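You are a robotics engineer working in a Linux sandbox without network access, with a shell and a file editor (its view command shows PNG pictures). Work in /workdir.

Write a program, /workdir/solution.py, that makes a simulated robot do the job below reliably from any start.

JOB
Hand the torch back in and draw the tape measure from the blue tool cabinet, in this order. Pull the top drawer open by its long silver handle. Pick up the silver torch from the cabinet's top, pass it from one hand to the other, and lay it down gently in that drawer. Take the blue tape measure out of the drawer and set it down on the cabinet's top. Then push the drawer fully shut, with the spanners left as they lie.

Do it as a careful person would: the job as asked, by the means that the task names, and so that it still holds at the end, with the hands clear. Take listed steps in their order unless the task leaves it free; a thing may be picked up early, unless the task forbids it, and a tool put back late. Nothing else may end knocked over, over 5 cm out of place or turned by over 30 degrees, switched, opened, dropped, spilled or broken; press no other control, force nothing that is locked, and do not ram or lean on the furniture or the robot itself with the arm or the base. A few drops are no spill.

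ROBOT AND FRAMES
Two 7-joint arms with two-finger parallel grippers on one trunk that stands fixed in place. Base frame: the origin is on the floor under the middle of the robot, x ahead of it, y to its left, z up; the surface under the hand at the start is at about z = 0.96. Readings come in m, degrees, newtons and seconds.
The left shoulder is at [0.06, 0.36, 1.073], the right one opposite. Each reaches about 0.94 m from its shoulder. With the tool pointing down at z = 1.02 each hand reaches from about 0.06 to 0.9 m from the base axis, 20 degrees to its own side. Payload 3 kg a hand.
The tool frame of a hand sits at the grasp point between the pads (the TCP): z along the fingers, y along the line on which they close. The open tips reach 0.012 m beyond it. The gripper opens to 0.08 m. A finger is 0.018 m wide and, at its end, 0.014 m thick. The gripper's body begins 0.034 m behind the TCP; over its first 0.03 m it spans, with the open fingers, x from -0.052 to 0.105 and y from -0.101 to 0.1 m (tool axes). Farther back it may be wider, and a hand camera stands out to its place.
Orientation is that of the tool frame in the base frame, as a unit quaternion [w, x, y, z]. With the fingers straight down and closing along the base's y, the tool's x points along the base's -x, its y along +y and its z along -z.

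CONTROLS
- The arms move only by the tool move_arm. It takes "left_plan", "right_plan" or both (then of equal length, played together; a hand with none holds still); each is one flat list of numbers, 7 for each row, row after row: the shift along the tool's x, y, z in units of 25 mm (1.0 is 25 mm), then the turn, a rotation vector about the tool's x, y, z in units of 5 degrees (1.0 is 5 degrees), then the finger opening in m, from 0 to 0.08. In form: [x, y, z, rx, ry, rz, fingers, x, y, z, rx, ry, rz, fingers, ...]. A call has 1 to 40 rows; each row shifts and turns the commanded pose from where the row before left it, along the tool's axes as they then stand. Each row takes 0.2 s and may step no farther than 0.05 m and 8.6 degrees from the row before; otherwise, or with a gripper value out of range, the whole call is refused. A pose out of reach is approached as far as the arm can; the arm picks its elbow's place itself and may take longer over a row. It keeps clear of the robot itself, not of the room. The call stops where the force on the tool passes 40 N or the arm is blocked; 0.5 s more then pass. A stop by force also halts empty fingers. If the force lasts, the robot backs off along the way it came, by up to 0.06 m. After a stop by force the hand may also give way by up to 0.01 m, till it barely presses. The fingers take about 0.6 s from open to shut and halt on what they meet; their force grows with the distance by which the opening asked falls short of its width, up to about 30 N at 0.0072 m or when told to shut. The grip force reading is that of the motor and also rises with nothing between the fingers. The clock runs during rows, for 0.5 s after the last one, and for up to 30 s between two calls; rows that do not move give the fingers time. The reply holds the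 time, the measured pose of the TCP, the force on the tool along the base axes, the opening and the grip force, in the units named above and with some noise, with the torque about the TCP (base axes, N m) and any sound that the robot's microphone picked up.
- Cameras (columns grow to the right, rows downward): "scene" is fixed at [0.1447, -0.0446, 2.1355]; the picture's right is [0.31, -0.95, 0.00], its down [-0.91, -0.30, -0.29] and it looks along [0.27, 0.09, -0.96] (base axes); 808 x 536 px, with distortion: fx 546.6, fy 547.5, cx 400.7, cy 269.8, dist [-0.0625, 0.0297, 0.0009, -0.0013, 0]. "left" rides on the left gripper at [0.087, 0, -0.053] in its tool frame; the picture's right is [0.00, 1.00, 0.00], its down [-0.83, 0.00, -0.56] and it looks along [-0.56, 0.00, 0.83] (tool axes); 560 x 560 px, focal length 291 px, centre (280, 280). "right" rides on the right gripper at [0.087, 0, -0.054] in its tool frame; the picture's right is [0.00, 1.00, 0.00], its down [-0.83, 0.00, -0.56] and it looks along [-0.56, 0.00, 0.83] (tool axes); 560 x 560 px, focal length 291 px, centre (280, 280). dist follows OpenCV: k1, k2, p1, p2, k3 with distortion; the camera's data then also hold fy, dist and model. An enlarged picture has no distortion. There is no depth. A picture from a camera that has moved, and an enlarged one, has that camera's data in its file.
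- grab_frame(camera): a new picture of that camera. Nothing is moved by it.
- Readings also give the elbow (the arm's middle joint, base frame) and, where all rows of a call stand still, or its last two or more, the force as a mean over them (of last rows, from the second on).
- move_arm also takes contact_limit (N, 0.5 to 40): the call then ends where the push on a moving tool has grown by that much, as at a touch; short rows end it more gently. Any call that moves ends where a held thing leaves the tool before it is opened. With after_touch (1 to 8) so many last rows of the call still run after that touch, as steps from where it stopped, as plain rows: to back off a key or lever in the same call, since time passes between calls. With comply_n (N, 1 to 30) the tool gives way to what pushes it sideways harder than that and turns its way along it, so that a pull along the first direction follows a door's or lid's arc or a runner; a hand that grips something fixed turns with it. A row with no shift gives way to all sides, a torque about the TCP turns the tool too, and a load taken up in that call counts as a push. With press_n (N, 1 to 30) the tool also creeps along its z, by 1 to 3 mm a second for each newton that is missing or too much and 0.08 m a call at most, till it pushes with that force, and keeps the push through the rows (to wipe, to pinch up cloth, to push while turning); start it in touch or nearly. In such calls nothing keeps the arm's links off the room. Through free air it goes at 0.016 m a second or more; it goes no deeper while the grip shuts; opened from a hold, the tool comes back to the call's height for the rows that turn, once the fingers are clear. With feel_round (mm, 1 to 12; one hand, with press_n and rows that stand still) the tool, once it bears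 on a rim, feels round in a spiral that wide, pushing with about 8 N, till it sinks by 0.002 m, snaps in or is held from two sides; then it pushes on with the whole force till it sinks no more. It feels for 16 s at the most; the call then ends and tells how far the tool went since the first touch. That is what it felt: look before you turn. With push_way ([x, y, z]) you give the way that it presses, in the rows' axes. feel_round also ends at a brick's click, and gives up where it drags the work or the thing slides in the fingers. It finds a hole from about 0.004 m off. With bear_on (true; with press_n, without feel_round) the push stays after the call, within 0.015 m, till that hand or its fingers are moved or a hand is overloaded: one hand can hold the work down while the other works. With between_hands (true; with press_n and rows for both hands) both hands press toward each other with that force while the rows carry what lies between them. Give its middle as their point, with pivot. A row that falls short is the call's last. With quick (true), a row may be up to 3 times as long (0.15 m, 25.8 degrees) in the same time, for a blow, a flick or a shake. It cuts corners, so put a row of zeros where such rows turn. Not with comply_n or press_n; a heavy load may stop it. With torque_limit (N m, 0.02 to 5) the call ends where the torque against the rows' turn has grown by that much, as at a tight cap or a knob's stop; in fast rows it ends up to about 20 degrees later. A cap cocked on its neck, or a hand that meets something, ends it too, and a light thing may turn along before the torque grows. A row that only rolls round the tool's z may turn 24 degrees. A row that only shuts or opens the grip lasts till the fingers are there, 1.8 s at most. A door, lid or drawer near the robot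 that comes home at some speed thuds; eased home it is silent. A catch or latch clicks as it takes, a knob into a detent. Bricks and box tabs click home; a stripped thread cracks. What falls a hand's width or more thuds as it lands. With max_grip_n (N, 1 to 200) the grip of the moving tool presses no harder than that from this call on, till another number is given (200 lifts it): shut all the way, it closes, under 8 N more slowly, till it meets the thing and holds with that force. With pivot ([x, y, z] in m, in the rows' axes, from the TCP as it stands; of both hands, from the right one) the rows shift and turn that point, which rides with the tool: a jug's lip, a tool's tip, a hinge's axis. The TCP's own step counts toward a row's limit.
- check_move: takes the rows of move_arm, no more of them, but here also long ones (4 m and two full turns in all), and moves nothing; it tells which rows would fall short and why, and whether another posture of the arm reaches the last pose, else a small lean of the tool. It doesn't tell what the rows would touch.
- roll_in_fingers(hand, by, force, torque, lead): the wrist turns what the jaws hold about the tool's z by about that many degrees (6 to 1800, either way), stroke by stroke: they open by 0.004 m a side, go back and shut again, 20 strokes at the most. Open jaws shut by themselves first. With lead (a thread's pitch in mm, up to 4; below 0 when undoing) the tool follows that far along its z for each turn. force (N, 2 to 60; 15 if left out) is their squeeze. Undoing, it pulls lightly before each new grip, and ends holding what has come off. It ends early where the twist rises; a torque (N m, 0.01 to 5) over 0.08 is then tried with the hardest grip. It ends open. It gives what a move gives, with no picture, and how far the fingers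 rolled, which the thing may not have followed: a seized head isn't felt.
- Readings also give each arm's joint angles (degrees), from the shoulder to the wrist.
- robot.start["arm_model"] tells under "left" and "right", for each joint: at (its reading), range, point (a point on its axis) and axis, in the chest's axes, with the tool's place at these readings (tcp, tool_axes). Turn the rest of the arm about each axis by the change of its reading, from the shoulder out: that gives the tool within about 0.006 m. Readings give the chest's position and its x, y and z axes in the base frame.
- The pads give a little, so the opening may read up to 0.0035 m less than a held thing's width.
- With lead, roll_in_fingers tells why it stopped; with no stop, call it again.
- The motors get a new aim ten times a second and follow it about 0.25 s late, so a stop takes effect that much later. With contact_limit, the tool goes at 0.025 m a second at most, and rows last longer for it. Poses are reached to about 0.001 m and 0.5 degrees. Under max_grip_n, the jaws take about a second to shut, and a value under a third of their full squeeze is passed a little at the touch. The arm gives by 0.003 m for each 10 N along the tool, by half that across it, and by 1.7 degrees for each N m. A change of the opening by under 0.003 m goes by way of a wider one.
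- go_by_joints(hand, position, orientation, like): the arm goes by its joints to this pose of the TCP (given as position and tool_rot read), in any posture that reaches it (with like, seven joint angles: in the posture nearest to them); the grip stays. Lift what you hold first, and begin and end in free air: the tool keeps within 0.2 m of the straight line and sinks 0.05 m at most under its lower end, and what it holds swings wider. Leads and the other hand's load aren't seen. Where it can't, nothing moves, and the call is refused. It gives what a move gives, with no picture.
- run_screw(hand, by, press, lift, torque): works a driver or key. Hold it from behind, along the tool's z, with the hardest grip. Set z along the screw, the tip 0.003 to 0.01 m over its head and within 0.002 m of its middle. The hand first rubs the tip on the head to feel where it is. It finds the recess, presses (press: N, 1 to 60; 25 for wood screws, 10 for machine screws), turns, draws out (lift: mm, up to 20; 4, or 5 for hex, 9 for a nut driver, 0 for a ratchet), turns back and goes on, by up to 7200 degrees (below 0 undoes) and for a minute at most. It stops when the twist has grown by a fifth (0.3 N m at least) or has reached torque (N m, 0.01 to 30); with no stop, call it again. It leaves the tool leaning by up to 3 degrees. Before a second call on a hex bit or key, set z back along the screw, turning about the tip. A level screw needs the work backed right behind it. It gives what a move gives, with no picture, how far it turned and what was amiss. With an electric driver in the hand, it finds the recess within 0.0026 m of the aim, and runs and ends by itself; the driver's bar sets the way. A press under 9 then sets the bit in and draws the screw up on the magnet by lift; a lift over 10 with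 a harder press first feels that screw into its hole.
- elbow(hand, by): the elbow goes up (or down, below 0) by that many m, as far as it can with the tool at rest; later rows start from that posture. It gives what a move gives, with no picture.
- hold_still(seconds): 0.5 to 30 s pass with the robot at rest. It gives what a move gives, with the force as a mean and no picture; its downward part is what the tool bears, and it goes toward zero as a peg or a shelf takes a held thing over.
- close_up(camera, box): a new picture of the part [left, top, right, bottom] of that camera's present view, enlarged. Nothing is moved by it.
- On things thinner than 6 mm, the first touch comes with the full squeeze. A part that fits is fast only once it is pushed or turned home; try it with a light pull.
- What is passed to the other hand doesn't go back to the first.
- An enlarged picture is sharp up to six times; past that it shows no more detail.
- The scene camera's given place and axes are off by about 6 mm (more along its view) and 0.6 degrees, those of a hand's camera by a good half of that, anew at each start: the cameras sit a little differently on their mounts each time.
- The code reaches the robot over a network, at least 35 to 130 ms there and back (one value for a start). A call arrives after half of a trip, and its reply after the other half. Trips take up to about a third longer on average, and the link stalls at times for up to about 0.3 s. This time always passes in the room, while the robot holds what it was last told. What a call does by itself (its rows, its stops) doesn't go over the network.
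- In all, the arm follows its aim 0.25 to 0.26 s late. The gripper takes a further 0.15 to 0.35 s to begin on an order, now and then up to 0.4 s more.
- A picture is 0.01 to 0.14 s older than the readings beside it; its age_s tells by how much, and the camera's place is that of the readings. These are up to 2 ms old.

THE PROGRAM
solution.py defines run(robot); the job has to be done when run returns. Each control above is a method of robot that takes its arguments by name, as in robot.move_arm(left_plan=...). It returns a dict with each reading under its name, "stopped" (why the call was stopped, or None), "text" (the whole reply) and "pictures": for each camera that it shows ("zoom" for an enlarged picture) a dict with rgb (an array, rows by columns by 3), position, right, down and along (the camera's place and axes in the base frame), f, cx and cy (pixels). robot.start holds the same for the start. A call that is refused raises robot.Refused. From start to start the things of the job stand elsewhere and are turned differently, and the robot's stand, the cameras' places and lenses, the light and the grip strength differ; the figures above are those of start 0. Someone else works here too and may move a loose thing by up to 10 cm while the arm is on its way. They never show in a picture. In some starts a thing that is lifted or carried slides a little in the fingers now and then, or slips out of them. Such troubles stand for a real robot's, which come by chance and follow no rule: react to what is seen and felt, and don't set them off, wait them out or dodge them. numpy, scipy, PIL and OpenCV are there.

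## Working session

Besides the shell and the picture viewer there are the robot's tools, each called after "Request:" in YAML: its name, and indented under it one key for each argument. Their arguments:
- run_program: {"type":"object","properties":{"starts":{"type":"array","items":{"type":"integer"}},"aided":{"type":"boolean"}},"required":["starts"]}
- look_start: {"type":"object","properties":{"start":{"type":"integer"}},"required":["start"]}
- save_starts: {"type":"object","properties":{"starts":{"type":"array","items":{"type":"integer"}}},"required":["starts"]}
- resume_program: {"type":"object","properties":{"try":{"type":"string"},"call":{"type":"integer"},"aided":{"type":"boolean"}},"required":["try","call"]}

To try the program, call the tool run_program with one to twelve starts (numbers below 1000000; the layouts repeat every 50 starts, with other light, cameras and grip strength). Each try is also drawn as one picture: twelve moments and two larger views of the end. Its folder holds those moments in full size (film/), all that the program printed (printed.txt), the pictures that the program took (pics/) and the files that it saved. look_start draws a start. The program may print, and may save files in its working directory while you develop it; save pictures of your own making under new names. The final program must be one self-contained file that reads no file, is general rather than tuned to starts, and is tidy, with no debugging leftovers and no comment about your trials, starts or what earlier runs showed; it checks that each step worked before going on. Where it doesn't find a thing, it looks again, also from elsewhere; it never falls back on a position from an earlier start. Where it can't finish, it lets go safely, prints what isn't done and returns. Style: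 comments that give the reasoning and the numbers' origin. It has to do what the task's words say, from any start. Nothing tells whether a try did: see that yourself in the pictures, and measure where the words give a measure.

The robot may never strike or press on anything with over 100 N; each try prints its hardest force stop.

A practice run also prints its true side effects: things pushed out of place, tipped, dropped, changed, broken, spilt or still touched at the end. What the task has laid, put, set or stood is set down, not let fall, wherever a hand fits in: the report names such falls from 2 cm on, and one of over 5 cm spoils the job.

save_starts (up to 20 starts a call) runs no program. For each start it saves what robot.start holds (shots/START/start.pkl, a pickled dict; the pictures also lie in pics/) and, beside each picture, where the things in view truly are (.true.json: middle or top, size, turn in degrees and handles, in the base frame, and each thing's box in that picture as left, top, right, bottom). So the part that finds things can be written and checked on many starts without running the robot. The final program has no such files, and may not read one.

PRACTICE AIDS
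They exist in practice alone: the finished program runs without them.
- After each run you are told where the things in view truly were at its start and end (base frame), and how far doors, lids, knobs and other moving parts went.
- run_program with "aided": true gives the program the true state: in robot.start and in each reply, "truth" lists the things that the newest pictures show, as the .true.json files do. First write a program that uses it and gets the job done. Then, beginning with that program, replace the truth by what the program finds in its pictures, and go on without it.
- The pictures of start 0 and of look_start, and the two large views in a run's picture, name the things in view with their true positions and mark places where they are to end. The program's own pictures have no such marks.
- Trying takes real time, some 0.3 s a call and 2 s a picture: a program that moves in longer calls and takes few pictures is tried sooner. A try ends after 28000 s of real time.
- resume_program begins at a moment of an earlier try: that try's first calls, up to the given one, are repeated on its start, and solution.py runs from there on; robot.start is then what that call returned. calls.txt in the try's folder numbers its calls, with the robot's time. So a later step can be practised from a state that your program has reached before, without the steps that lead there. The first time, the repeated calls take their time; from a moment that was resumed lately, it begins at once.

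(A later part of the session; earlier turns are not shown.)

```bash
cd /workdir; cat dev/src/p3_model.py
```

```text
# ---------------------------------------------------------------- the model of hands and room

# A stance is a hand's pose as six numbers: u, v, z, the lean of the fingers from straight
# down (a level rotation vector) and the yaw.  Paths are straight lines in these numbers,
# so that a yaw of over half a turn can be taken the way round that the wrist allows.
DOWN = turn(y=180)
UP = np.array([0, 0, 1, 0, 0, 0.0])
WIDE = 0.08
CAMERA_AT = np.array([0.087, 0, -0.053])
CAMERA_AXES = np.array([[0, 1, 0], [-0.828, 0, -0.561], [-0.561, 0, 0.828]]).T
# The arms are mirror images of each other.
MIRROR = {"left": 1, "right": -1}


def pose_of(stance):
    u, v, z, lean_u, lean_v, yaw = np.moveaxis(np.asarray(stance, float), -1, 0)
    return shift(u, v, z) @ turn(lean_u, lean_v) @ turn(z=yaw) @ DOWN


def stance_of(pose, near_yaw=0.0):
    fingers = pose[..., :3, 2]
    lean = unit(np.cross([0, 0, -1], fingers)) * np.degrees(np.arccos(np.clip(-fingers[..., 2:], -1, 1)))
    yaw = heading((turn(-lean[..., 0], -lean[..., 1]) @ pose @ DOWN)[..., :3, 0])
    return np.concatenate([pose[..., :3, 3], lean[..., :2], (near_yaw + wrapped(yaw - near_yaw))[..., None]], -1)


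def dense(path, step, twist):
    """The path with stances put in, so that no two are more than step and twist apart."""
    stances = [np.asarray(path[0], float)]
    for a, b in zip(path, path[1:]):
        change = np.asarray(b) - a
        turned = np.linalg.norm(change[3:5]) + abs(change[5])
        parts = int(np.ceil(max(np.linalg.norm(change[:3]) / step, turned / twist, 1e-3)))
        stances += [a + change * k / parts for k in range(1, parts + 1)]
    return np.array(stances)


def hand_balls(hand, opening):
    """Balls (x, y, z, radius) that fill the gripper and the last link, in the tool's frame."""
    finger = [(x, y, 0.008, 0.004) for x in (-0.005, 0.005) for y in (0.004, 0.010)]
    finger += [(x, 0.0075, z, 0.0075) for x in (-0.002, 0.002) for z in (0.003, -0.005)]
    finger += [(0, 0.011, -0.015, 0.011), (0, 0.014, -0.027, 0.012)]
    balls = [(x, side * (opening / 2 + y), z, r) for x, y, z, r in finger for side in (-1, 1)]
    balls += [(x, y, -0.046, 0.012) for x in (-0.008, 0.008) for y in np.linspace(-0.09, 0.09, 11)]
    balls += [(0, y, z, 0.022) for y in np.linspace(-0.081, 0.081, 7) for z in (-0.066, -0.088)]
    # The box on one side of the body, and the camera with its stalk on the other.
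    balls += [(-0.039, y, z, 0.014) for y in (-0.006, 0.006) for z in (-0.054, -0.073)]
    balls += [(0.093, 0, -0.067, 0.021)] + [(x, 0, -0.108 + 0.436 * x, 0.007) for x in np.arange(0.025, 0.08, 0.009)]
    # The flange, the last link, and the knob on its side.
    balls += [(0, 0, -0.095, 0.033)] + [(0, 0, z, 0.047) for z in np.arange(-0.135, -0.26, -0.03)]
    balls += [(-r, MIRROR[hand] * r, -0.131, 0.025) for r in (0.028, 0.046)]
    return np.array(balls)


# An upright prism in its own frame, with the corners of its outline rounded by radius.
Prism = namedtuple("Prism", "pose half radius", defaults=[0.0])


def block(u, v, z):
    low, high = np.array([u, v, z]).T
    return Prism(shift(*(low + high) / 2), (high - low) / 2)


def post(radius, low, high):
    return Prism(shift(z=(low + high) / 2), np.array([radius, radius, (high - low) / 2]), radius)


def moved(pose, prisms):
    return [prism._replace(pose=pose @ prism.pose) for prism in prisms]


def gap_to(prism, centres, radii):
    """The least distance of each set of balls from the prism; below 0 where they overlap."""
    pose = prism.pose.astype(np.float32)
    x, y, z = np.abs(pose[:3, :3].T @ (centres.reshape(-1, 3) - pose[:3, 3]).T)
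    half_x, half_y, half_z = map(float, prism.half)
    x, y, z = x - (half_x - prism.radius), y - (half_y - prism.radius), z - half_z

    def corner(a, b):
        return np.sqrt(np.maximum(a, 0) ** 2 + np.maximum(b, 0) ** 2) + np.minimum(np.maximum(a, b), 0)

    return (corner(corner(x, y) - prism.radius, z).reshape(centres.shape[:-1]) - radii).min(-1)


SOLIDS = {
    "torch": moved(turn(y=90), [post(0.015, -0.0835, 0.03), post(0.022, 0.03, 0.0835)]),
    "tape": [Prism(turn(x=90), TAPE_HALF[[0, 2, 1]], 0.012)],
    "spanner": [Prism(np.eye(4), SPANNER_HALF, 0.012)],
    # Its body, its handle and lever, and its spout.
    "oil can": [post(0.04, 0, 0.115), block((-0.068, 0), (-0.012, 0.012), (0, 0.14)),
                block((-0.005, 0.125), (-0.012, 0.012), (0.12, 0.19))],
    # Wide enough for the handle on any side.
    "jug": [post(0.09, 0, 0.148)],
}
CARRIED_BALLS = {
    "torch": np.array([(s, 0, 0, np.interp(s, TORCH_STATIONS, TORCH_RADII)) for s in np.linspace(-0.073, 0.07, 12)]),
    "tape": np.array([(x, y, z, 0.012) for x in (-0.024, 0, 0.024) for y in (-0.006, 0.006) for z in (-0.0215, 0, 0.0215)]),
}

# A thing in a hand: its name, its pose in the tool's frame and the width it is held by.
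Load = namedtuple("Load", "name grip width")


class World:
    """Where everything is, and how near a hand at some stance comes to it."""

    def __init__(self, shoulders):
        self.shoulders = shoulders
        self.opening = 0.0
        self.things = {}        # name -> pose, of those that lie somewhere
        self.spanners = []

    def slide_drawer(self, opening):
        step = shift(self.opening - opening)
        self.opening = opening
        self.spanners = [step @ pose for pose in self.spanners]
        self.things = {name: step @ pose if pose[2, 3] < RAIL_Z else pose for name, pose in self.things.items()}

    def drawer_area(self, margin):
        return (DRAWER_FRONT - self.opening + margin, DRAWER_BACK - self.opening - margin,
                margin - DRAWER_HALF, DRAWER_HALF - margin)

    def screens(self):
        """What hides things in the drawer: the top, and the front panel with the handle."""
        return [(-0.003, DEPTH, RAIL_Z), (-0.003, DEPTH, RIM_Z),
                (HANDLE_U - self.opening, DRAWER_FRONT + 0.003 - self.opening, PANEL_Z)]

    def solids(self):
        """All prisms; the first is the cabinet's top and the second the drawer's floor."""
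        width, inside, panel = (-HALF_WIDTH, HALF_WIDTH), (-DRAWER_HALF, DRAWER_HALF), DRAWER_HALF + 0.012
        rim = (MAT_Z - 0.01, RIM_Z)
        solids = [block((0, DEPTH), width, (RAIL_Z, MAT_Z)),
                  block((-self.opening, DRAWER_BACK - self.opening), inside, (0.835, FLOOR_Z)),
                  block((HANDLE_U, DEPTH), width, (0, 0.835)),
                  block((0, RIM_WIDTH), width, rim), block((DEPTH - RIM_WIDTH, DEPTH), width, rim)]
        drawer = [block((0, DRAWER_FRONT), (-panel, panel), (0.835, PANEL_Z)),
                  block((HANDLE_U, 0), (-HANDLE_HALF, HANDLE_HALF), (PANEL_Z - HANDLE_THICK, PANEL_Z)),
                  block((DRAWER_BACK, DRAWER_BACK + 0.02), inside, (0.835, WALL_Z))]
        for side in (-1, 1):
            solids += [block((0, DEPTH), sorted((side * (HALF_WIDTH - RIM_WIDTH), side * HALF_WIDTH)), (0, RIM_Z))]
            drawer += [block((0, DRAWER_BACK), sorted((side * DRAWER_HALF, side * panel)), (0.835, WALL_Z))]
        solids += moved(shift(-self.opening), drawer)
        for name, pose in [*self.things.items(), *(("spanner", pose) for pose in self.spanners)]:
            solids += moved(pose, SOLIDS[name])
        return solids

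    def wrist(self, hand, poses):
        """The wrist's centre, its direction from the tool's axis, and the direction to the elbow.

        The arm picks its elbow's place itself; it is taken to be above the line from the
        shoulder to the wrist.  The lengths are those between the points of its arm_model.
        """
        shoulder, axis = self.shoulders[hand], poses[..., :3, 2]
        centre = hub = poses[..., :3, 3] - 0.207 * axis
        for _ in range(3):
            span = np.linalg.norm(centre - shoulder, axis=-1, keepdims=True)
            line = (centre - shoulder) / span
            along = np.clip((span ** 2 + 0.327 ** 2 - 0.393 ** 2) / (2 * span), -0.327, 0.327)
            elbow = shoulder + along * line + np.sqrt(0.327 ** 2 - along ** 2) * unit([0, 0, 1] - line[..., 2:] * line)
            back = unit(elbow - centre)
            offset = unit(back - (back * axis).sum(-1, keepdims=True) * axis)
            centre = hub + 0.088 * offset
        return centre, offset, back

    def roll(self, hand, poses):
        """The last joint's angle from the middle of its range, which ends at 164 each way."""
        offset = self.wrist(hand, poses)[1]
        angle = np.degrees(np.arctan2((offset * poses[..., :3, 1]).sum(-1), (offset * poses[..., :3, 0]).sum(-1)))
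        return wrapped(angle + 45 * MIRROR[hand])

    def strain(self, hand, poses):
        """A cost that grows from 0 to 1 and over as the arm nears the ends of its reach."""
        span = np.linalg.norm(self.wrist(hand, poses)[0] - self.shoulders[hand], axis=-1)
        return (np.maximum(0, (span - 0.66) / 0.05) ** 4 + np.maximum(0, (0.3 - span) / 0.08) ** 2
                + np.maximum(0, (np.abs(self.roll(hand, poses)) - 125) / 35) ** 2)

    def arm_balls(self, hand, poses, opening):
        """Centres and radii of balls for the hand, the wrist and the end of the forearm."""
        balls = hand_balls(hand, opening)
        centre, offset, back = self.wrist(hand, poses)
        # The forearm joins the wrist from one side.
        side = -MIRROR[hand] * np.cross(poses[..., :3, 2], offset)
        links = [centre - 0.044 * offset, centre, centre + 0.075 * side, centre + 0.07 * side + 0.08 * back,
                 centre + 0.03 * side + 0.18 * back]
        return (np.concatenate([placed(poses, balls[:, :3]), np.stack(links, -2)], -2),
                np.r_[balls[:, 3], [0.06] * len(links)])

    def ball_gaps(self, centres, radii):
        """The gap to each solid, as the last axis.  Solids far from all the balls count as 0.05 away."""
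        centres, radii = centres.astype(np.float32), radii.astype(np.float32)
        flat = centres.reshape(-1, len(radii), 3)
        low, high = (flat.min(0) - radii[:, None]).min(0), (flat.max(0) + radii[:, None]).max(0)
        solids = self.solids()
        gaps = np.full(centres.shape[:-2] + (len(solids),), 0.05)
        for i, prism in enumerate(solids):
            extent = np.abs(prism.pose[:3, :3]) @ prism.half + 0.05
            if np.all(prism.pose[:3, 3] + extent > low) and np.all(prism.pose[:3, 3] - extent < high):
                gaps[..., i] = gap_to(prism, centres, radii)
        return gaps

    def gaps(self, hand, poses, opening, load=None):
        centres, radii = self.arm_balls(hand, poses, opening)
        if load:
            balls = CARRIED_BALLS[load.name]
            centres = np.concatenate([centres, placed(poses @ load.grip, balls[:, :3])], -2)
            radii = np.r_[radii, balls[:, 3]]
        return self.ball_gaps(centres, radii)

    def least_gap(self, hand, path, opening, load=None):
        return self.gaps(hand, pose_of(dense(path, 0.006, 3)), opening, load).min()


# The cameras place things to about 2 mm, and the arm gets to within 1 mm.
LEAST_GAP = 0.003


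def crowding(gaps, margin=0.015):
    """A cost for being nearer than margin to solids; steep under LEAST_GAP."""
    return (np.maximum(0, 1 - gaps / margin) ** 2 + 3 * np.maximum(0, 1 - gaps / (LEAST_GAP + 0.001))).sum(-1)


def way_out(world, hand, stance, opening, load=None):
    """A path from a stance among things up to free air, or None."""
    top = max(stance[2] + 0.07, RIM_Z + 0.05)

    def paths(rows):
        first = stance + rows[:, :6]
        second = first + rows[:, 6:]
        return np.stack([0 * first + stance, first, second, second + np.maximum(0, top - second[:, 2:3]) * UP], 1)

    def cost(rows):
        corners = paths(rows)
        share = np.linspace(0.125, 1, 8)[:, None]
        poses = pose_of(corners[:, :-1, None] + share * np.diff(corners, axis=1)[:, :, None])
        trouble = (crowding(world.gaps(hand, poses, opening, load)) + world.strain(hand, poses)).reshape(len(rows), -1)
        steps = np.diff(corners, axis=1)
        return (trouble.max(1) + trouble.mean(1) + 1.5 * np.linalg.norm(steps[..., :3], axis=-1).sum(1)
                + np.linalg.norm(steps[..., 3:], axis=-1).sum(1) / 100)

    # Straight up, back along the fingers, and level towards the robot as from under the top.
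    back = -pose_of(stance)[:3, 2]
    guesses = np.array([[*first, 0, 0, 0, *second, 0, 0, 0] for first, second in (
        ((0, 0, 0.02), (0, 0, 0.03)), (0.03 * back, 0.04 * back), ((-0.05, 0, 0.002), (-0.09, 0, 0.02)))])
    guesses = guesses[np.argsort(cost(guesses))]
    enough = max(LEAST_GAP, min(0.01, world.gaps(hand, pose_of(stance), opening, load).min() - 0.0005))
    if world.least_gap(hand, paths(guesses)[0], opening, load) >= enough:
        return paths(guesses)[0]
    for guess in guesses:
        row, _ = search(cost, guess, [0.015, 0.015, 0.008, 4, 4, 5, 0.025, 0.025, 0.015, 5, 5, 8], rounds=14, count=64)
        if world.least_gap(hand, paths(row[None])[0], opening, load) >= LEAST_GAP:
            return paths(row[None])[0]
    return None


def free_routes(world, hand, start, goal, opening, load=None):
    """Clear paths through free air, the lowest first: what is carried low can't fall far."""
    enough = min(0.025, world.gaps(hand, pose_of([start, goal]), opening, load).min() - 0.001)
    routes = []
    for turns in (0, -360, 360):
        end = goal + [0, 0, 0, 0, 0, wrapped(goal[5] - start[5]) + start[5] - goal[5] + turns]
        roll = world.roll(hand, pose_of(dense([start, end], 0.05, 10)))
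        # A jump in the roll means that the last joint would have to pass its stop.
        routes.append((np.abs(np.diff(roll)).max() > 90, abs(end[5] - start[5]), end))
    for _, turned, end in sorted(routes, key=lambda route: route[:2])[:2]:
        for rise in (None, 0, 0.04, 0.1, 0.17, 0.25):
            level = 0 if rise is None else min(1.33, max(start[2], end[2]) + rise)
            a, b = (stance + max(0, level - stance[2]) * UP for stance in (start, end))
            # Straight, or round either corner of the rectangle between the two.
            for corner in ((0.5, 0.5), (0, 1), (1, 0)):
                path = [start, a, a + (b - a) * [*corner, 0.5, 0.5, 0.5, 0.5], b, end]
                if turned < 340 and world.gaps(hand, pose_of(dense(path, 0.02, 8)), opening, load).min() >= enough:
                    yield path
                    break


def looking(eye, target, down):
    """The stance that puts the hand's camera at eye, with target just above the fingers in its picture."""
    sight = unit(np.subtract(target, eye))
    right = unit(np.cross(down, sight))
    camera = np.eye(4)
    camera[:3, :3], camera[:3, 3] = np.column_stack([right, np.cross(sight, right), sight]), eye
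    in_tool = shift(*CAMERA_AT)
    in_tool[:3, :3] = CAMERA_AXES
    # The fingers begin 14 degrees under the picture's middle.
    return stance_of(camera @ turn(x=-12) @ np.linalg.inv(in_tool))


# ---------------------------------------------------------------- grasps and places

# The middle of the pads lies this far beyond the TCP.
PAD = shift(z=0.0035)
# Where the torch is held: by the head, or by the barrel well clear of its switch.  They are
# far enough apart for two hands.  Station, width, and the turn that puts the camera outward.
HEAD, BARREL = (0.058, 0.044, 180), (-0.025, 0.030, 0)

# A way to take a thing.  At frame's origin the pads close along its y, from above if nothing
# is changed.  slack: the shift along x and z, the pitch, roll and skew that each cost 1.
Pinch = namedtuple("Pinch", "frame width slack")
Grasp = namedtuple("Grasp", "cost hand stance opening load firm")


def pinches(name, pose):
    if name == "torch":
        return [Pinch(pose @ shift(station) @ turn(z=camera), width, (0.005, 0.004, 30, 30, 3))
                for station, width, camera in (HEAD, BARREL)]
    # The tape measure can be taken across either of its level axes, best across the thin one.
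    return [Pinch(flat_pose([*pose[:2, 3], heading(pose[:3, axis]) + flip], pose[2, 3]), 2 * TAPE_HALF[axis],
                  (0.02, 0.02, 70, 10, 20))
            for axis in range(3) if abs(pose[2, axis]) < 0.5 for flip in (-90, 90)]


def pinching(pinch, rows):
    along, up, pitch, roll, skew = np.moveaxis(rows, -1, 0)
    return (pinch.frame @ shift(along, 0, up) @ turn(z=skew) @ turn(x=roll) @ turn(y=pitch)
            @ DOWN @ np.linalg.inv(PAD))


def grasps(world, hand, name):
    """The best grasps of each kind that leave the hand clear of everything."""
    pose, found = world.things[name], []
    for pinch in pinches(name, pose):
        # Wide jaws forgive more, narrow ones fit in more places.
        for opening, handicap in {min(WIDE, pinch.width + 0.016): 0.3, min(WIDE, pinch.width + 0.036): 0}.items():
            def cost(rows):
                poses = pinching(pinch, rows)
                # Past 0.03 from its middle the pads would be off the thing.
                off = np.maximum(0, np.hypot(rows[:, 0], rows[:, 1]) - 0.028) / 0.002
                return (crowding(world.gaps(hand, poses, opening)) + world.strain(hand, poses)
                        + ((rows / pinch.slack) ** 2).sum(1) + off)

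            # From above, and, under the cabinet's top, low with the camera uppermost.
            for pitch in (0, 65) if pose[2, 3] < RAIL_Z and pose[0, 3] > -0.06 else (0,):
                row, value = search(cost, [0, 0, pitch, 0, 0], np.minimum(pinch.slack, 20) * 0.6, rounds=14, count=48)
                tool = pinching(pinch, row)
                if world.gaps(hand, tool, opening).min() >= LEAST_GAP and np.hypot(*row[:2]) < 0.031:
                    # As the jaws shut they turn the thing square to the pads.
                    load = Load(name, np.linalg.inv(pinching(pinch, row * [1, 1, 1, 0, 0])) @ pose, pinch.width)
                    firm = abs(row[0]) < 0.018 and abs(row[4]) < 20 and pinch.width < 0.07
                    found.append(Grasp(value + handicap + (0 if firm else 2), hand, stance_of(tool), opening, load, firm))
    return found


def release_opening(load):
    return min(WIDE, load.width + 0.02)


def places(world, hand, load, resting, seeds, spread, wish):
    """(stance, pose of the thing) for setting the load down, the best first.

    resting turns rows of parameters into poses of the thing; wish is a cost for those poses.
    """
    balls = CARRIED_BALLS[load.name]

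    def gaps(things):
        own = world.ball_gaps(placed(things, balls[:, :3]), balls[:, 3])
        own[..., 0 if things[0, 2, 3] > RAIL_Z else 1] = 0.05      # what it is to rest on
        return np.minimum(own, world.gaps(hand, things @ np.linalg.inv(load.grip), release_opening(load)))

    def cost(rows):
        things = resting(rows)
        return crowding(gaps(things), 0.025) + world.strain(hand, things @ np.linalg.inv(load.grip)) + wish(things)

    seeds = np.array(seeds, float)
    fits = sorted((search(cost, seed, spread, count=48) for seed in seeds[np.argsort(cost(seeds))[:8]]),
                  key=lambda fit: fit[1])
    things = resting(np.array([row for row, _ in fits]))
    return [(stance_of(thing @ np.linalg.inv(load.grip)), thing)
            for thing, gap in zip(things, gaps(things).min(1)) if gap >= LEAST_GAP]


def torch_places(world, hand, load):
    """Lengthwise in the drawer, so that it won't roll when that moves, and out of the way to the tape measure."""
    tape = world.things.get("tape")

    def wish(things):
        cost = 2 * things[:, 1, 0] ** 2
        if tape is not None:
            apart = things[:, :2, 3] - tape[:2, 3]
            cost += 2 * np.exp(-(apart[:, 1] / 0.12) ** 2) + 2 * np.exp(-(apart ** 2).sum(1) / 0.15 ** 2)
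        return cost

    seeds = lattice(np.linspace(0.09 - world.opening, 0, 4), np.arange(-0.24, 0.25, 0.04), [0, 180], [0])
    return places(world, hand, load, lambda rows: lying_torch(rows[:, :3], FLOOR_Z) @ turn(x=rows[:, 3]),
                  seeds, [0.015, 0.015, 5, 6], wish)


def tape_places(world, hand, load, now, roll, on_top):
    """Near the middle of the top, or else in the open part of the drawer."""
    level, middle = (MAT_Z, (0.4 * DEPTH, 0)) if on_top else (FLOOR_Z, (-0.4 * world.opening, 0))
    area = (0.07, DEPTH - 0.07, -0.2, 0.25) if on_top else (0.05 - world.opening, -0.02, -0.25, 0.26)

    def wish(things):
        turned = wrapped(heading(things[:, :3, 0]) - heading(now[:3, 0])) / (180 if on_top else 45)
        apart = things[:, :2, 3] - (middle if on_top else (middle[0], now[1, 3]))
        return ((apart / (0.1 if on_top else 0.05, 0.15)) ** 2).sum(1) + turned ** 2

    seeds = lattice(np.linspace(*area[:2], 4), np.linspace(*area[2:], 13), heading(now[:3, 0]) + np.arange(0, 360, 45))
    return places(world, hand, load, lambda rows: resting_tape(rows, level, roll), seeds, [0.015, 0.015, 12], wish)


def free_part(load):
    """The part of a held torch that the other hand can take."""
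    held_at = np.linalg.inv(load.grip)[0, 3]
    apart = HEAD[0] - BARREL[0]
    if held_at > 0.02:
        return (min(BARREL[0], held_at - apart), *BARREL[1:])
    return (np.clip(held_at + apart, HEAD[0], 0.072), *HEAD[1:])


def taking_over(torch, part, roll, pitch):
    """The pose of a hand that takes this part of a torch, rolled round it from its upper side."""
    station, _, camera = part
    return torch @ shift(station) @ turn(x=roll) @ turn(z=camera) @ turn(y=pitch) @ DOWN @ np.linalg.inv(PAD)


def meetings(world, giver, load, part):
    """(giver's stance, taker's roll, taker's pitch) for passing the torch, the best first.

    Each hand leans in from its own side, about a quarter turn from the other.  They meet
    low over the mat, where a torch that slips has not far to fall.
    """
    taker = OTHER[giver]
    balls = hand_balls(giver, WIDE), hand_balls(taker, WIDE)

    def poses(rows):
        torch = shift(*rows[:, :3].T) @ turn(z=rows[:, 3]) @ turn(y=rows[:, 4]) @ turn(x=rows[:, 5])
        return torch @ np.linalg.inv(load.grip), taking_over(torch, part, rows[:, 6], rows[:, 7])

    def cost(rows):
        giving, taking = poses(rows)
        a, b = (placed(pose, each[:, :3]).astype(np.float32) for pose, each in zip((giving, taking), balls))
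        apart = np.linalg.norm(a[:, :, None] - b[:, None], axis=-1) - balls[0][:, 3:] - balls[1][:, 3]
        total = crowding(apart.min((1, 2))[:, None], 0.02) + crowding(world.gaps(giver, giving, WIDE, load), 0.03)
        for hand, pose in ((giver, giving), (taker, taking)):
            away = pose @ shift(z=-0.09)
            total += world.strain(hand, pose) + world.strain(hand, away) + crowding(world.gaps(hand, away, WIDE), 0.03)
        total += crowding(world.gaps(taker, taking, WIDE), 0.03)
        past_middle = np.maximum(0, np.abs(rows[:, :2] - (DEPTH / 2, 0)) - (0.08, 0.15)) / 0.06
        return (total + (past_middle ** 2).sum(1) + (rows[:, 2] - MAT_Z) / 0.05 + (rows[:, 4] / 20) ** 2
                + ((np.abs(rows[:, 6]) - 85) / 15) ** 2 + (rows[:, 7] / 15) ** 2)

    towards = heading(np.array([DEPTH / 2, 0, 0]) - (world.shoulders["left"] + world.shoulders["right"]) / 2)
    fits = []
    for ahead in (1, -1):
        for swing in (-25, 0, 25):
            lean = 45 * MIRROR[giver] * ahead
            seed = [0.17, 0.08, MAT_Z + 0.1, towards + swing + 90 * (1 - ahead), 0, -lean, 2 * lean, 0]
            fits.append(search(cost, seed, [0.04, 0.05, 0.01, 8, 4, 6, 4, 4], rounds=10, count=40))
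    return [(stance_of(poses(row[None])[0][0]), row[6], row[7]) for row, _ in sorted(fits, key=lambda fit: fit[1])]
```

```bash
cd /workdir; cat dev/src/p4_arms.py dev/src/p5_job.py
```

```text
# ---------------------------------------------------------------- the robot

class Stuck(Exception):
    """A step could not be done; the text says why."""


class Dropped(Stuck):
    """The thing has left the fingers."""


class Arms:
    """The robot's controls in terms of stances in the working frame."""

    def __init__(self, robot):
        self.robot, self.reply = robot, robot.start
        self.from_base = np.eye(4)
        self.opening = dict.fromkeys(HANDS, WIDE)      # as last asked for
        self.load = dict.fromkeys(HANDS)
        # Rows start from the commanded pose, which no reading gives, so it is kept here.
        self.at = {hand: stance_of(self.pose(hand)) for hand in HANDS}
        self.mount = {hand: camera_mount(robot.start["pictures"][hand], self.pose(hand), self.width(hand))
                      for hand in HANDS}

    def reframe(self, spot):
        """Work from now on in the frame that lies at this spot of the present one."""
        step = np.linalg.inv(flat_pose(spot, 0))
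        self.from_base = step @ self.from_base
        self.at = {hand: stance_of(step @ pose_of(at), at[5]) for hand, at in self.at.items()}

    def shoulders(self):
        start = self.robot.start
        chest = shift(*start["chest position"])
        return {hand: placed(self.from_base @ chest, start["arm_model"][hand]["point"])[0] for hand in HANDS}

    def pose(self, hand):
        w, x, y, z = self.reply[hand + "_tool_rot"]
        pose = shift(*self.reply[hand + "_position"])
        pose[:3, :3] = Rotation.from_quat([x, y, z, w]).as_matrix()
        return self.from_base @ pose

    def width(self, hand):
        return self.reply[hand + "_gripper_width"]

    def outfit(self, hand):
        """How far apart the fingers are, and what they hold."""
        load = self.load[hand]
        return load.width if load else self.opening[hand], load

    def plan(self, hand, stances):
        poses = pose_of(stances)
        steps = np.linalg.inv(poses[:-1]) @ poses[1:]
        rows = np.column_stack([steps[:, :3, 3] / 0.025, turn_of(steps) / 5, np.full(len(steps), self.opening[hand])])
        return {hand + "_plan": rows.ravel().tolist()}

    def can_follow(self, hand, path):
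        for size in (1, 1.5, 2.5, 4):
            stances = dense([self.at[hand], *path], 0.06 * size, 15 * size)
            if len(stances) <= 41:
                break
        try:
            return "every row is in reach" in self.robot.check_move(**self.plan(hand, stances))["text"]
        except self.robot.Refused:
            return False

    def move(self, hand, path, step=0.035, touch=None):
        """Follow the path, step metres in each row of 0.2 s.  False if the hand didn't get to its end.

        With touch (N) the hand creeps, and stops where it meets that force.
        """
        stances = dense([self.at[hand], *path], step, min(8, 400 * step))
        limit = {"contact_limit": touch} if touch else {}
        for first in range(0, len(stances) - 1, 40):
            part = stances[first:first + 41]
            self.reply = self.robot.move_arm(**self.plan(hand, part), **limit)
            arrived = not self.reply["stopped"] and "out of reach" not in self.reply["text"]
            self.at[hand] = part[-1] if arrived else self.stance_near(hand, part)
            self.check_loads()
            if not arrived:
                return False
        return True

    def stance_near(self, hand, stances):
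        """The measured stance, with its yaw counted like that of the nearest of these."""
        pose = self.pose(hand)
        errors = np.linalg.inv(pose) @ pose_of(stances)
        distance = np.linalg.norm(errors[:, :3, 3], axis=1) + 0.002 * np.linalg.norm(turn_of(errors), axis=1)
        return stance_of(pose, stances[np.argmin(distance), 5])

    def check_loads(self):
        for hand, load in self.load.items():
            # Both things are at least 0.028 thick, so jaws this near shut hold neither.
            if load and self.width(hand) < 0.015:
                self.load[hand] = None
                raise Dropped(f"the {load.name} slipped out of the {hand} hand")

    def set_fingers(self, hand, opening):
        """Open or shut the fingers and return the width that they come to."""
        self.opening[hand] = float(opening)
        self.reply = self.robot.move_arm(**self.plan(hand, [self.at[hand]] * 4))
        if self.reply["stopped"]:
            self.at[hand] = self.stance_near(hand, self.at[hand][None])
        return self.width(hand)

    def view(self, hand, near=None, size=0.12):
        """A picture from the hand; with near, an enlarged one of what lies within size of that point."""
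        if near is None:
            picture = self.robot.grab_frame(camera=hand)["pictures"][hand]
        else:
            x, y, depth = (placed(np.linalg.inv(self.pose(hand)), [near])[0] - CAMERA_AT) @ CAMERA_AXES
            lens = self.robot.start["pictures"][hand]
            side, depth = len(lens["rgb"]), max(depth, 0.03)
            half = min(lens["f"] * size / depth, side / 2)
            middle = np.clip(side / 2 + lens["f"] * np.array([x, y]) / depth, half, side - half)
            box = [int(edge) for edge in (*middle - half, *middle + half)]
            picture = self.robot.close_up(camera=hand, box=box)["pictures"]["zoom"]
        view = View(picture, self.from_base, self.mount[hand])
        for each in HANDS:
            balls = hand_balls(each, self.width(each))
            if each == hand:
                # Of its own hand a camera sees the fingers and the front of the body.
                balls = balls[(balls[:, 0] < 0.02) & (balls[:, 2] > -0.05)]
            view.blank(np.column_stack([placed(self.pose(each), balls[:, :3]), balls[:, 3]]))
        return view


# ---------------------------------------------------------------- the job

TOP_AREA = (0.02, DEPTH - 0.02, 0.02 - HALF_WIDTH, HALF_WIDTH - 0.02)
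FIND = {"torch": find_torch, "tape": find_tape}
SCORE = {"torch": torch_score, "tape": tape_score}
# Fits of a lower quality than this are taken for chance likenesses.
SURE = {"torch": 0.45, "tape": 0.45, "oil can": 0.4, "jug": 0.2, "cabinet": 0.3}


def level_of(pose):
    return MAT_Z if pose[2, 3] > RAIL_Z else FLOOR_Z


class Job:
    def __init__(self, robot):
        self.arms = Arms(robot)
        self.world = None
        self.on_handle = None       # the hand that holds the handle
        self.passed_to = None       # the hand that has taken the torch over

    # ------------------------------------------------------------ getting about

    def route(self, hand, way):
        """A clear path to where the way begins, and the way as it goes on from there; None if out of reach."""
        arms = self.arms
        failed = []
        for path in free_routes(self.world, hand, arms.at[hand], way[0], *arms.outfit(hand)):
            onward = np.array(way) + (path[-1] - way[0])
            if failed.count(path[-1][5]) < 3:
                if arms.can_follow(hand, [*path[1:], *onward[1:]]):
                    return path, onward
                failed.append(path[-1][5])
        return None

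    def go(self, hand, way):
        """Move to the beginning of the way and return the way; None if that or the way can't be done."""
        route = self.route(hand, way)
        if route and self.arms.move(hand, route[0][1:]):
            return route[1]
        return None

    def park(self, hand):
        """Put the hand high up on its own side, out of the other's way and view."""
        shoulders = self.world.shoulders
        ahead = heading(shoulders["left"] - shoulders["right"]) - 90
        bearing = wrapped(heading(-(shoulders["left"] + shoulders["right"])) - ahead)
        for outward, reach in ((45, 0.38), (25, 0.42), (60, 0.42)):
            angle = ahead + np.clip(bearing + MIRROR[hand] * outward, -90, 90)
            spot = placed(flat_pose([*shoulders[hand][:2], angle], 1.3), [(reach, 0, 0)])[0]
            if np.linalg.norm(spot - self.arms.at[hand][:3]) < 0.01:
                return
            if self.go(hand, [np.r_[spot, 0, 0, angle - 20 * MIRROR[hand]]]) is not None:
                return
        raise Stuck(f"the {hand} hand could not be moved aside")

    def leave(self, hand):
        """Bring the hand up out from among things."""
        arms = self.arms
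        if arms.load[hand]:
            arms.move(hand, [arms.at[hand] + 0.005 * UP], step=0.003)
        way = way_out(self.world, hand, arms.at[hand], *arms.outfit(hand))
        if way is None or not arms.move(hand, way[1:], step=0.01):
            raise Stuck(f"the {hand} hand found no clear way out")

    # ------------------------------------------------------------ looking

    def view(self, hand, **enlarged):
        view = self.arms.view(hand, **enlarged)
        view.screens = self.world.screens()
        return view

    def view_from(self, hand, eyes, target):
        """A list with a picture of the target from the first of these places that the hand can get to."""
        for eye in eyes:
            stance = looking(eye, target, down=[1, 0, 1])
            if self.world.gaps(hand, pose_of(stance), WIDE).min() > 0.02 and self.go(hand, [stance]) is not None:
                return [self.view(hand)]
        return []

    def views_of_top(self, hands, sideways=0.15):
        """One picture from the left by the first hand, and one from the right by the second."""
        views = []
        for hand, v in zip(hands, (sideways, -sideways)):
            eyes = [(u, v + shunt, z) for u, z in ((0, 1.38), (-0.1, 1.36), (-0.2, 1.33)) for shunt in (0, -v, v)]
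            views += self.view_from(hand, eyes, (0.2, 0.6 * v, MAT_Z))
        return views

    def views_of_drawer(self, hand):
        """Pictures one by one: two of the open part from above, then low ones under the top."""
        front = -self.world.opening
        for v in (0.12, -0.12):
            eyes = [(front + u, v + shunt, 1.25) for u in (0.03, 0.1, -0.05) for shunt in (0, -0.5 * v)]
            yield self.view_from(hand, eyes, (front / 2 + 0.02, 0.7 * v, FLOOR_Z))
        for v in (-0.15, 0.15, 0):
            eyes = [(u, v, z) for u, z in ((-0.19, 1.02), (-0.22, 1.06), (-0.16, 1.08))]
            yield self.view_from(hand, eyes, (0.03, v, FLOOR_Z))

    def survey(self):
        """Find the cabinet, take its frame for the working one, and find what stands on it."""
        arms, pictures = self.arms, self.arms.robot.start["pictures"]
        spot = find_cabinet([View(pictures["scene"], np.eye(4))]
                            + [View(pictures[hand], np.eye(4), arms.mount[hand]) for hand in HANDS])
        for yaw in (0, 40):
            if spot is None:
                # Look again from higher up, and then more to the sides.
                for hand in HANDS:
                    arms.move(hand, [np.r_[0.4, 0.25 * MIRROR[hand], 1.4, 0, -10, yaw * MIRROR[hand]]])
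                spot = find_cabinet([arms.view(hand) for hand in HANDS])
        if spot is None:
            raise Stuck("the cabinet was not found")
        arms.reframe(spot)
        # Until the top has been seen, the hands keep above anything that could stand on it.
        self.world = World(arms.shoulders())
        for hand in HANDS:
            arms.move(hand, [arms.at[hand] + max(0, 1.27 - arms.at[hand][2]) * UP])
        for sideways in (0.15, 0.22):
            views = self.views_of_top(HANDS, sideways)
            spot, quality = refine_cabinet(views) if views else (None, 0)
            if quality > SURE["cabinet"]:
                break
        else:
            raise Stuck("the cabinet's rim could not be made out")
        arms.reframe(spot)
        self.world.shoulders = arms.shoulders()
        for view in views:
            view.reframe(spot)
        self.note_top(views)

    def note_top(self, views):
        things = self.world.things
        for name, (pose, quality) in (("oil can", find_oil_can(views)), ("jug", find_jug(views)),
                                      ("torch", find_torch(views, TOP_AREA, MAT_Z))):
            if quality > SURE[name]:
                things[name] = pose

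    def look_in_drawer(self, hand):
        """Find the spanners and the tape measure."""
        world, views = self.world, []
        for count, view in enumerate(self.views_of_drawer(hand)):
            views += view
            if count > 0 and view:
                pose, quality = find_tape(views, world.drawer_area(0.015), FLOOR_Z)
                # Under the top it is worth a low look even if a part of it has been seen.
                if quality > SURE["tape"] and (pose[0, 3] < 0 or count > 2):
                    world.things["tape"] = pose
                    break
        world.spanners = find_spanners(views, world.drawer_area(0.01)) if views else []

    # ------------------------------------------------------------ the drawer

    def room_for_drawer(self):
        """How far the drawer can come out before it gets near the foot of an arm."""
        for opening in np.arange(0.05, TRAVEL - 0.004, 0.002):
            for u, v, _ in self.world.shoulders.values():
                for front, half, radius in ((HANDLE_U, HANDLE_HALF, 0.084), (0, 0.32, 0.096)):
                    if np.hypot(max(0, front - opening - u), max(0, abs(v) - half)) < radius:
                        return opening - 0.002
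        return opening

    def grip_handle(self, hands, opening):
        """Pinch the handle from above and below, at a place from where it can be slid to this opening."""
        arms, world = self.arms, self.world
        middle = (world.shoulders["left"] + world.shoulders["right"]) / 2
        for hand in hands:
            self.park(OTHER[hand])
            arms.opening[hand] = 0.06
            # The arm folds best with the hand a third of the way from the robot's middle to its shoulder.
            best = middle[1] + 0.3 * (world.shoulders[hand][1] - middle[1])
            spots = [v for v in best + np.arange(-0.5, 0.5, 0.02) if abs(v) < HANDLE_HALF - 0.025]
            for v in sorted(spots, key=lambda v: abs(v - best))[:12]:
                pinch = np.array([HANDLE_U + 0.004 - world.opening, v, HANDLE_Z, 0, -90, -90 * MIRROR[hand]])
                way = [pinch + [-0.03, 0, 0.16, 0, 35, 0], pinch + [-0.035, 0, 0.03, 0, 5, 0],
                       pinch + [-0.03, 0, 0, 0, 0, 0], pinch, pinch + [world.opening - opening, 0, 0, 0, 0, 0]]
                way = self.go(hand, way)
                if way is None:
                    continue
                if (arms.move(hand, way[1:3], step=0.015) and arms.move(hand, way[3:4], touch=8)
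                        and abs(arms.set_fingers(hand, 0) - HANDLE_THICK) < 0.004):
                    self.on_handle = hand
                    return
                arms.set_fingers(hand, 0.06)
                arms.move(hand, way[2::-1], step=0.015)
        raise Stuck("the drawer's handle could not be gripped")

    def slide_drawer(self, opening):
        """Move the drawer, by the hand on its handle, to this opening or till it meets something."""
        arms, world, hand = self.arms, self.world, self.on_handle
        start, was = arms.at[hand], world.opening
        shut = arms.pose(hand)[0, 3] + was
        # Slowly through the catch in the first and last 0.02 m, and where it comes near the robot.
        if opening > was:
            legs = (0.02, 0.004, None), (opening - 0.03, 0.008, None), (opening, 0.003, 10)
        else:
            legs = (max(opening, 0.025), 0.008, None), (opening, 0.002, 20)
        for out, step, touch in legs:
            goal = [start + [was - out, 0, 0, 0, 0, 0]]
            # A tightly folded arm may be taken for blocked; it then goes on under a force limit.
            if not arms.move(hand, goal, step, touch) and not touch:
                arms.move(hand, goal, 0.004, 20)
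        world.slide_drawer(shut - arms.pose(hand)[0, 3])

    def release_handle(self):
        arms, hand = self.arms, self.on_handle
        if hand:
            arms.set_fingers(hand, 0.06)
            self.on_handle, pinch = None, arms.at[hand]
            if not arms.move(hand, [pinch + [-0.03, 0, 0, 0, 0, 0], pinch + [-0.035, 0, 0.03, 0, 5, 0],
                                    pinch + [-0.03, 0, 0.16, 0, 35, 0]], step=0.015):
                raise Stuck("the hand could not leave the handle")
            arms.opening[hand] = WIDE
            self.park(hand)

    def open_drawer(self):
        opening = self.room_for_drawer()
        self.grip_handle(HANDS, opening)
        self.slide_drawer(opening)
        self.release_handle()

    def shut_drawer(self):
        world = self.world
        for _ in range(3):
            self.grip_handle(HANDS, 0)
            # Aiming a little past shut brings it up against its stop.
            self.slide_drawer(-0.003)
            self.release_handle()
            if world.opening < 0.002:
                return
        raise Stuck(f"the drawer stays {world.opening:.3f} m open")

    # ------------------------------------------------------------ picking up and setting down

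    def look_for(self, name, hand):
        """Search the top and then the drawer for a thing that isn't where it was thought to be."""
        world = self.world
        world.things.pop(name, None)
        self.park(OTHER[hand])
        self.arms.opening[hand] = WIDE
        for sideways in (0.15, 0.24):
            views = self.views_of_top((hand, hand), sideways)
            if views and self.note(name, *FIND[name](views, TOP_AREA, MAT_Z)):
                return
            views = []
            for view in self.views_of_drawer(hand):
                views += view
                if view and self.note(name, *FIND[name](views, world.drawer_area(0.015), FLOOR_Z)):
                    return
        raise Stuck(f"the {name} was not found")

    def note(self, name, pose, quality):
        if quality > SURE[name]:
            self.world.things[name] = pose
        return quality > SURE[name]

    def look_again(self, hand, name):
        """Bring a thing's place up to date from where the hand is; it is forgotten if it has gone."""
        world = self.world
        pose = world.things[name]
        views = [self.view(hand, near=pose[:3, 3], size=0.12 if name == "torch" else 0.07)]
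        if np.isfinite(views[0].read("light", placed(pose, CARRIED_BALLS[name][:, :3]))).mean() < 0.6:
            return

        def nearby(rows):
            return shift(rows[..., 0], rows[..., 1]) @ shift(*pose[:3, 3]) @ turn(z=rows[..., 2]) @ shift(*-pose[:3, 3]) @ pose

        row, cost = search(lambda rows: -SCORE[name](views, nearby(rows)), [0, 0, 0], [0.003, 0.003, 3], count=48)
        if self.note(name, nearby(row), -cost) and np.hypot(*row[:2]) < 0.006 and abs(row[2]) < 8:
            return
        # Someone may have moved it by up to 0.1.
        del world.things[name]
        level = level_of(pose)
        whole = TOP_AREA if level == MAT_Z else world.drawer_area(0.015)
        area = np.clip(np.repeat(pose[:2, 3], 2) + [-0.12, 0.12, -0.12, 0.12], np.repeat(whole[::2], 2), np.repeat(whole[1::2], 2))
        self.note(name, *FIND[name]([self.view(hand), *views], area, level))

    def reach_for(self, name, hands):
        """Take one of the hands to the beginning of its way to the best grasp.  Returns both."""
        world, arms = self.world, self.arms
        for grasp in sorted((grasp for hand in hands for grasp in grasps(world, hand, name)), key=lambda grasp: grasp.cost):
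            way = way_out(world, grasp.hand, grasp.stance, grasp.opening)
            if way is not None:
                self.park(OTHER[grasp.hand])
                arms.opening[grasp.hand] = grasp.opening
                way = self.go(grasp.hand, way[::-1])
                if way is not None:
                    return grasp, way
        raise Stuck(f"no hand can get at the {name} where it lies")

    def close_in(self, grasp, way):
        """Go down the way, watching the thing, and shut the fingers on it.  Backs out if that fails."""
        world, arms, hand, name = self.world, self.arms, grasp.hand, grasp.load.name
        planned, done, correction = world.things[name], [], np.zeros(6)
        for stance in way[1:]:
            if not done or np.linalg.norm(arms.at[hand][:3] - done[-1][:3]) > 0.015:
                self.look_again(hand, name)
            if name not in world.things:
                break
            correction[:2] = (world.things[name] - planned)[:2, 3]
            turned = np.linalg.norm(turn_of(np.linalg.inv(planned) @ world.things[name]))
            if np.linalg.norm(correction) > 0.008 or turned > 8:
                break
            done.append(arms.at[hand])
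            if not arms.move(hand, [stance + correction], step=0.005, touch=6):
                del world.things[name]
                break
        else:
            width = arms.set_fingers(hand, 0)
            if abs(width - grasp.load.width) < 0.008 or not grasp.firm and width > 0.02:
                arms.load[hand] = grasp.load._replace(width=width)
                del world.things[name]
                return True
            arms.set_fingers(hand, grasp.opening)
            del world.things[name]
        arms.move(hand, done[::-1], step=0.01)
        return False

    def pick_up(self, name, hands):
        for _ in range(6):
            if name not in self.world.things:
                self.look_for(name, hands[0])
            grasp, way = self.reach_for(name, hands)
            if self.close_in(grasp, way):
                self.leave(grasp.hand)
                return grasp
        raise Stuck(f"the {name} could not be gripped")

    def torch_has_slid(self, hand, views):
        """Measure how the torch sits in the fingers now.  True if that is not as was thought."""
        load, tool = self.arms.load[hand], self.arms.pose(hand)

        def grips(rows):
            # Between flat pads it can shift two ways and turn about the line on which they close.
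            return PAD @ shift(rows[..., 0], 0, rows[..., 1]) @ turn(y=rows[..., 2]) @ np.linalg.inv(PAD) @ load.grip

        def score(rows):
            return torch_score(views, tool @ grips(rows), 0.002) - 0.02 * np.linalg.norm(rows / (0.01, 0.005, 10), axis=1)

        grid = lattice(np.arange(-0.03, 0.031, 0.003), np.arange(-0.009, 0.013, 0.003), np.arange(-48, 49, 4))
        row, quality = best_fits(score, grid, [0.002, 0.002, 2], tries=3)[0]
        if quality > 0.3:
            self.arms.load[hand] = load._replace(grip=grips(row))
        return quality > 0.3 and bool(np.any(np.abs(row) > (0.005, 0.004, 4)))

    def set_down(self, hand, find_places):
        """Set the load down at the best place that can be reached, and bring the hand up again."""
        world, arms = self.world, self.arms
        for _ in range(5):
            load = arms.load[hand]
            for stance, pose in find_places(load):
                way = way_out(world, hand, stance + 0.006 * UP, load.width, load)
                way = None if way is None else self.go(hand, way[::-1])
                if way is not None:
                    break
            else:
                continue
            if load.name == "torch" and self.torch_has_slid(hand, [self.view(hand)]):
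                continue
            # Down till the surface is felt.  An earlier touch counts if it has under 0.012 left to fall.
            if arms.move(hand, way[1:], step=0.005, touch=4):
                arms.move(hand, [way[-1] - 0.014 * UP], step=0.0015, touch=3)
            if np.linalg.norm(arms.at[hand][:3] - (way[-1] - 0.006 * UP)[:3]) > 0.012:
                self.leave(hand)
                continue
            arms.load[hand] = None
            arms.set_fingers(hand, release_opening(load))
            world.things[load.name] = pose
            self.leave(hand)
            arms.opening[hand] = WIDE
            self.look_again(hand, load.name)
            return
        raise Stuck(f"the {arms.load[hand].name} could not be set down")

    # ------------------------------------------------------------ the torch and the tape measure

    def pass_torch(self, giver):
        world, arms, taker = self.world, self.arms, OTHER[giver]
        for _ in range(4):
            self.park(taker)
            arms.opening[taker] = WIDE
            self.torch_has_slid(giver, [self.view(giver)])
            part = free_part(arms.load[giver])
            for stance, roll, pitch in meetings(world, giver, arms.load[giver], part):
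                if self.go(giver, [stance]) is None:
                    continue
                world.things["torch"] = arms.pose(giver) @ arms.load[giver].grip
                taking = taking_over(world.things["torch"], part, roll, pitch)
                try:
                    way = self.go(taker, stance_of(taking @ shift(z=np.array([-0.09, 0]))))
                finally:
                    del world.things["torch"]
                if way is not None:
                    break
            else:
                continue
            if self.torch_has_slid(giver, [self.view(taker), self.view(giver)]):
                continue
            torch = arms.pose(giver) @ arms.load[giver].grip
            taking = taking_over(torch, part, roll, pitch)
            if (arms.move(taker, [stance_of(taking, way[1][5])], step=0.005, touch=5)
                    and abs(arms.set_fingers(taker, 0) - part[1]) < 0.006):
                arms.load[giver] = None
                grip = np.linalg.inv(taking_over(np.eye(4), part, 0, pitch))
                arms.load[taker] = Load("torch", grip, part[1])
                arms.set_fingers(giver, WIDE)
                self.passed_to = taker
                arms.move(giver, [stance_of(pose_of(arms.at[giver]) @ shift(z=-0.09), arms.at[giver][5])], step=0.015)
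                self.park(giver)
                return
            arms.set_fingers(taker, WIDE)
            arms.move(taker, way[:1], step=0.015)
        raise Stuck("the torch could not be passed to the other hand")

    def after_drop(self, why):
        print(f"{why}; looking for it")
        for hand in HANDS:
            self.arms.opening[hand] = WIDE if self.arms.width(hand) > 0.015 else 0.02
            self.leave(hand)

    def hand_in_torch(self):
        world = self.world
        for _ in range(6):
            try:
                # Once it has been passed, only the hand that took it touches it again.
                hand = self.pick_up("torch", (self.passed_to,) if self.passed_to else HANDS).hand
                if not self.passed_to:
                    self.pass_torch(hand)
                self.set_down(self.passed_to, lambda load: torch_places(world, self.passed_to, load))
            except Dropped as why:
                self.after_drop(why)
                continue
            if "torch" not in world.things:
                self.look_for("torch", self.passed_to)
            if level_of(world.things["torch"]) == FLOOR_Z:
                return
        raise Stuck("the torch could not be laid in the drawer")

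    def draw_tape(self):
        world, arms = self.world, self.arms
        for _ in range(7):
            try:
                if "tape" not in world.things:
                    self.look_for("tape", "right")
                grasp = self.pick_up("tape", HANDS)
                hand = grasp.hand
                held = arms.pose(hand) @ grasp.load.grip
                roll = 90 * round(held[2, 1])
                # What could only be caught by its edge is first brought into the open, for a better grip.
                on_top = grasp.firm or grasp.stance[2] > RAIL_Z
                self.set_down(hand, lambda load: tape_places(world, hand, load, held, roll, on_top))
            except Dropped as why:
                self.after_drop(why)
                continue
            if "tape" not in world.things:
                self.look_for("tape", hand)
            if level_of(world.things["tape"]) == MAT_Z:
                return
        raise Stuck("the tape measure could not be set down on the top")


def run(robot):
    job = Job(robot)
    job.survey()
    job.open_drawer()
    job.look_in_drawer("right")
    job.hand_in_torch()
    job.draw_tape()
    job.shut_drawer()
```

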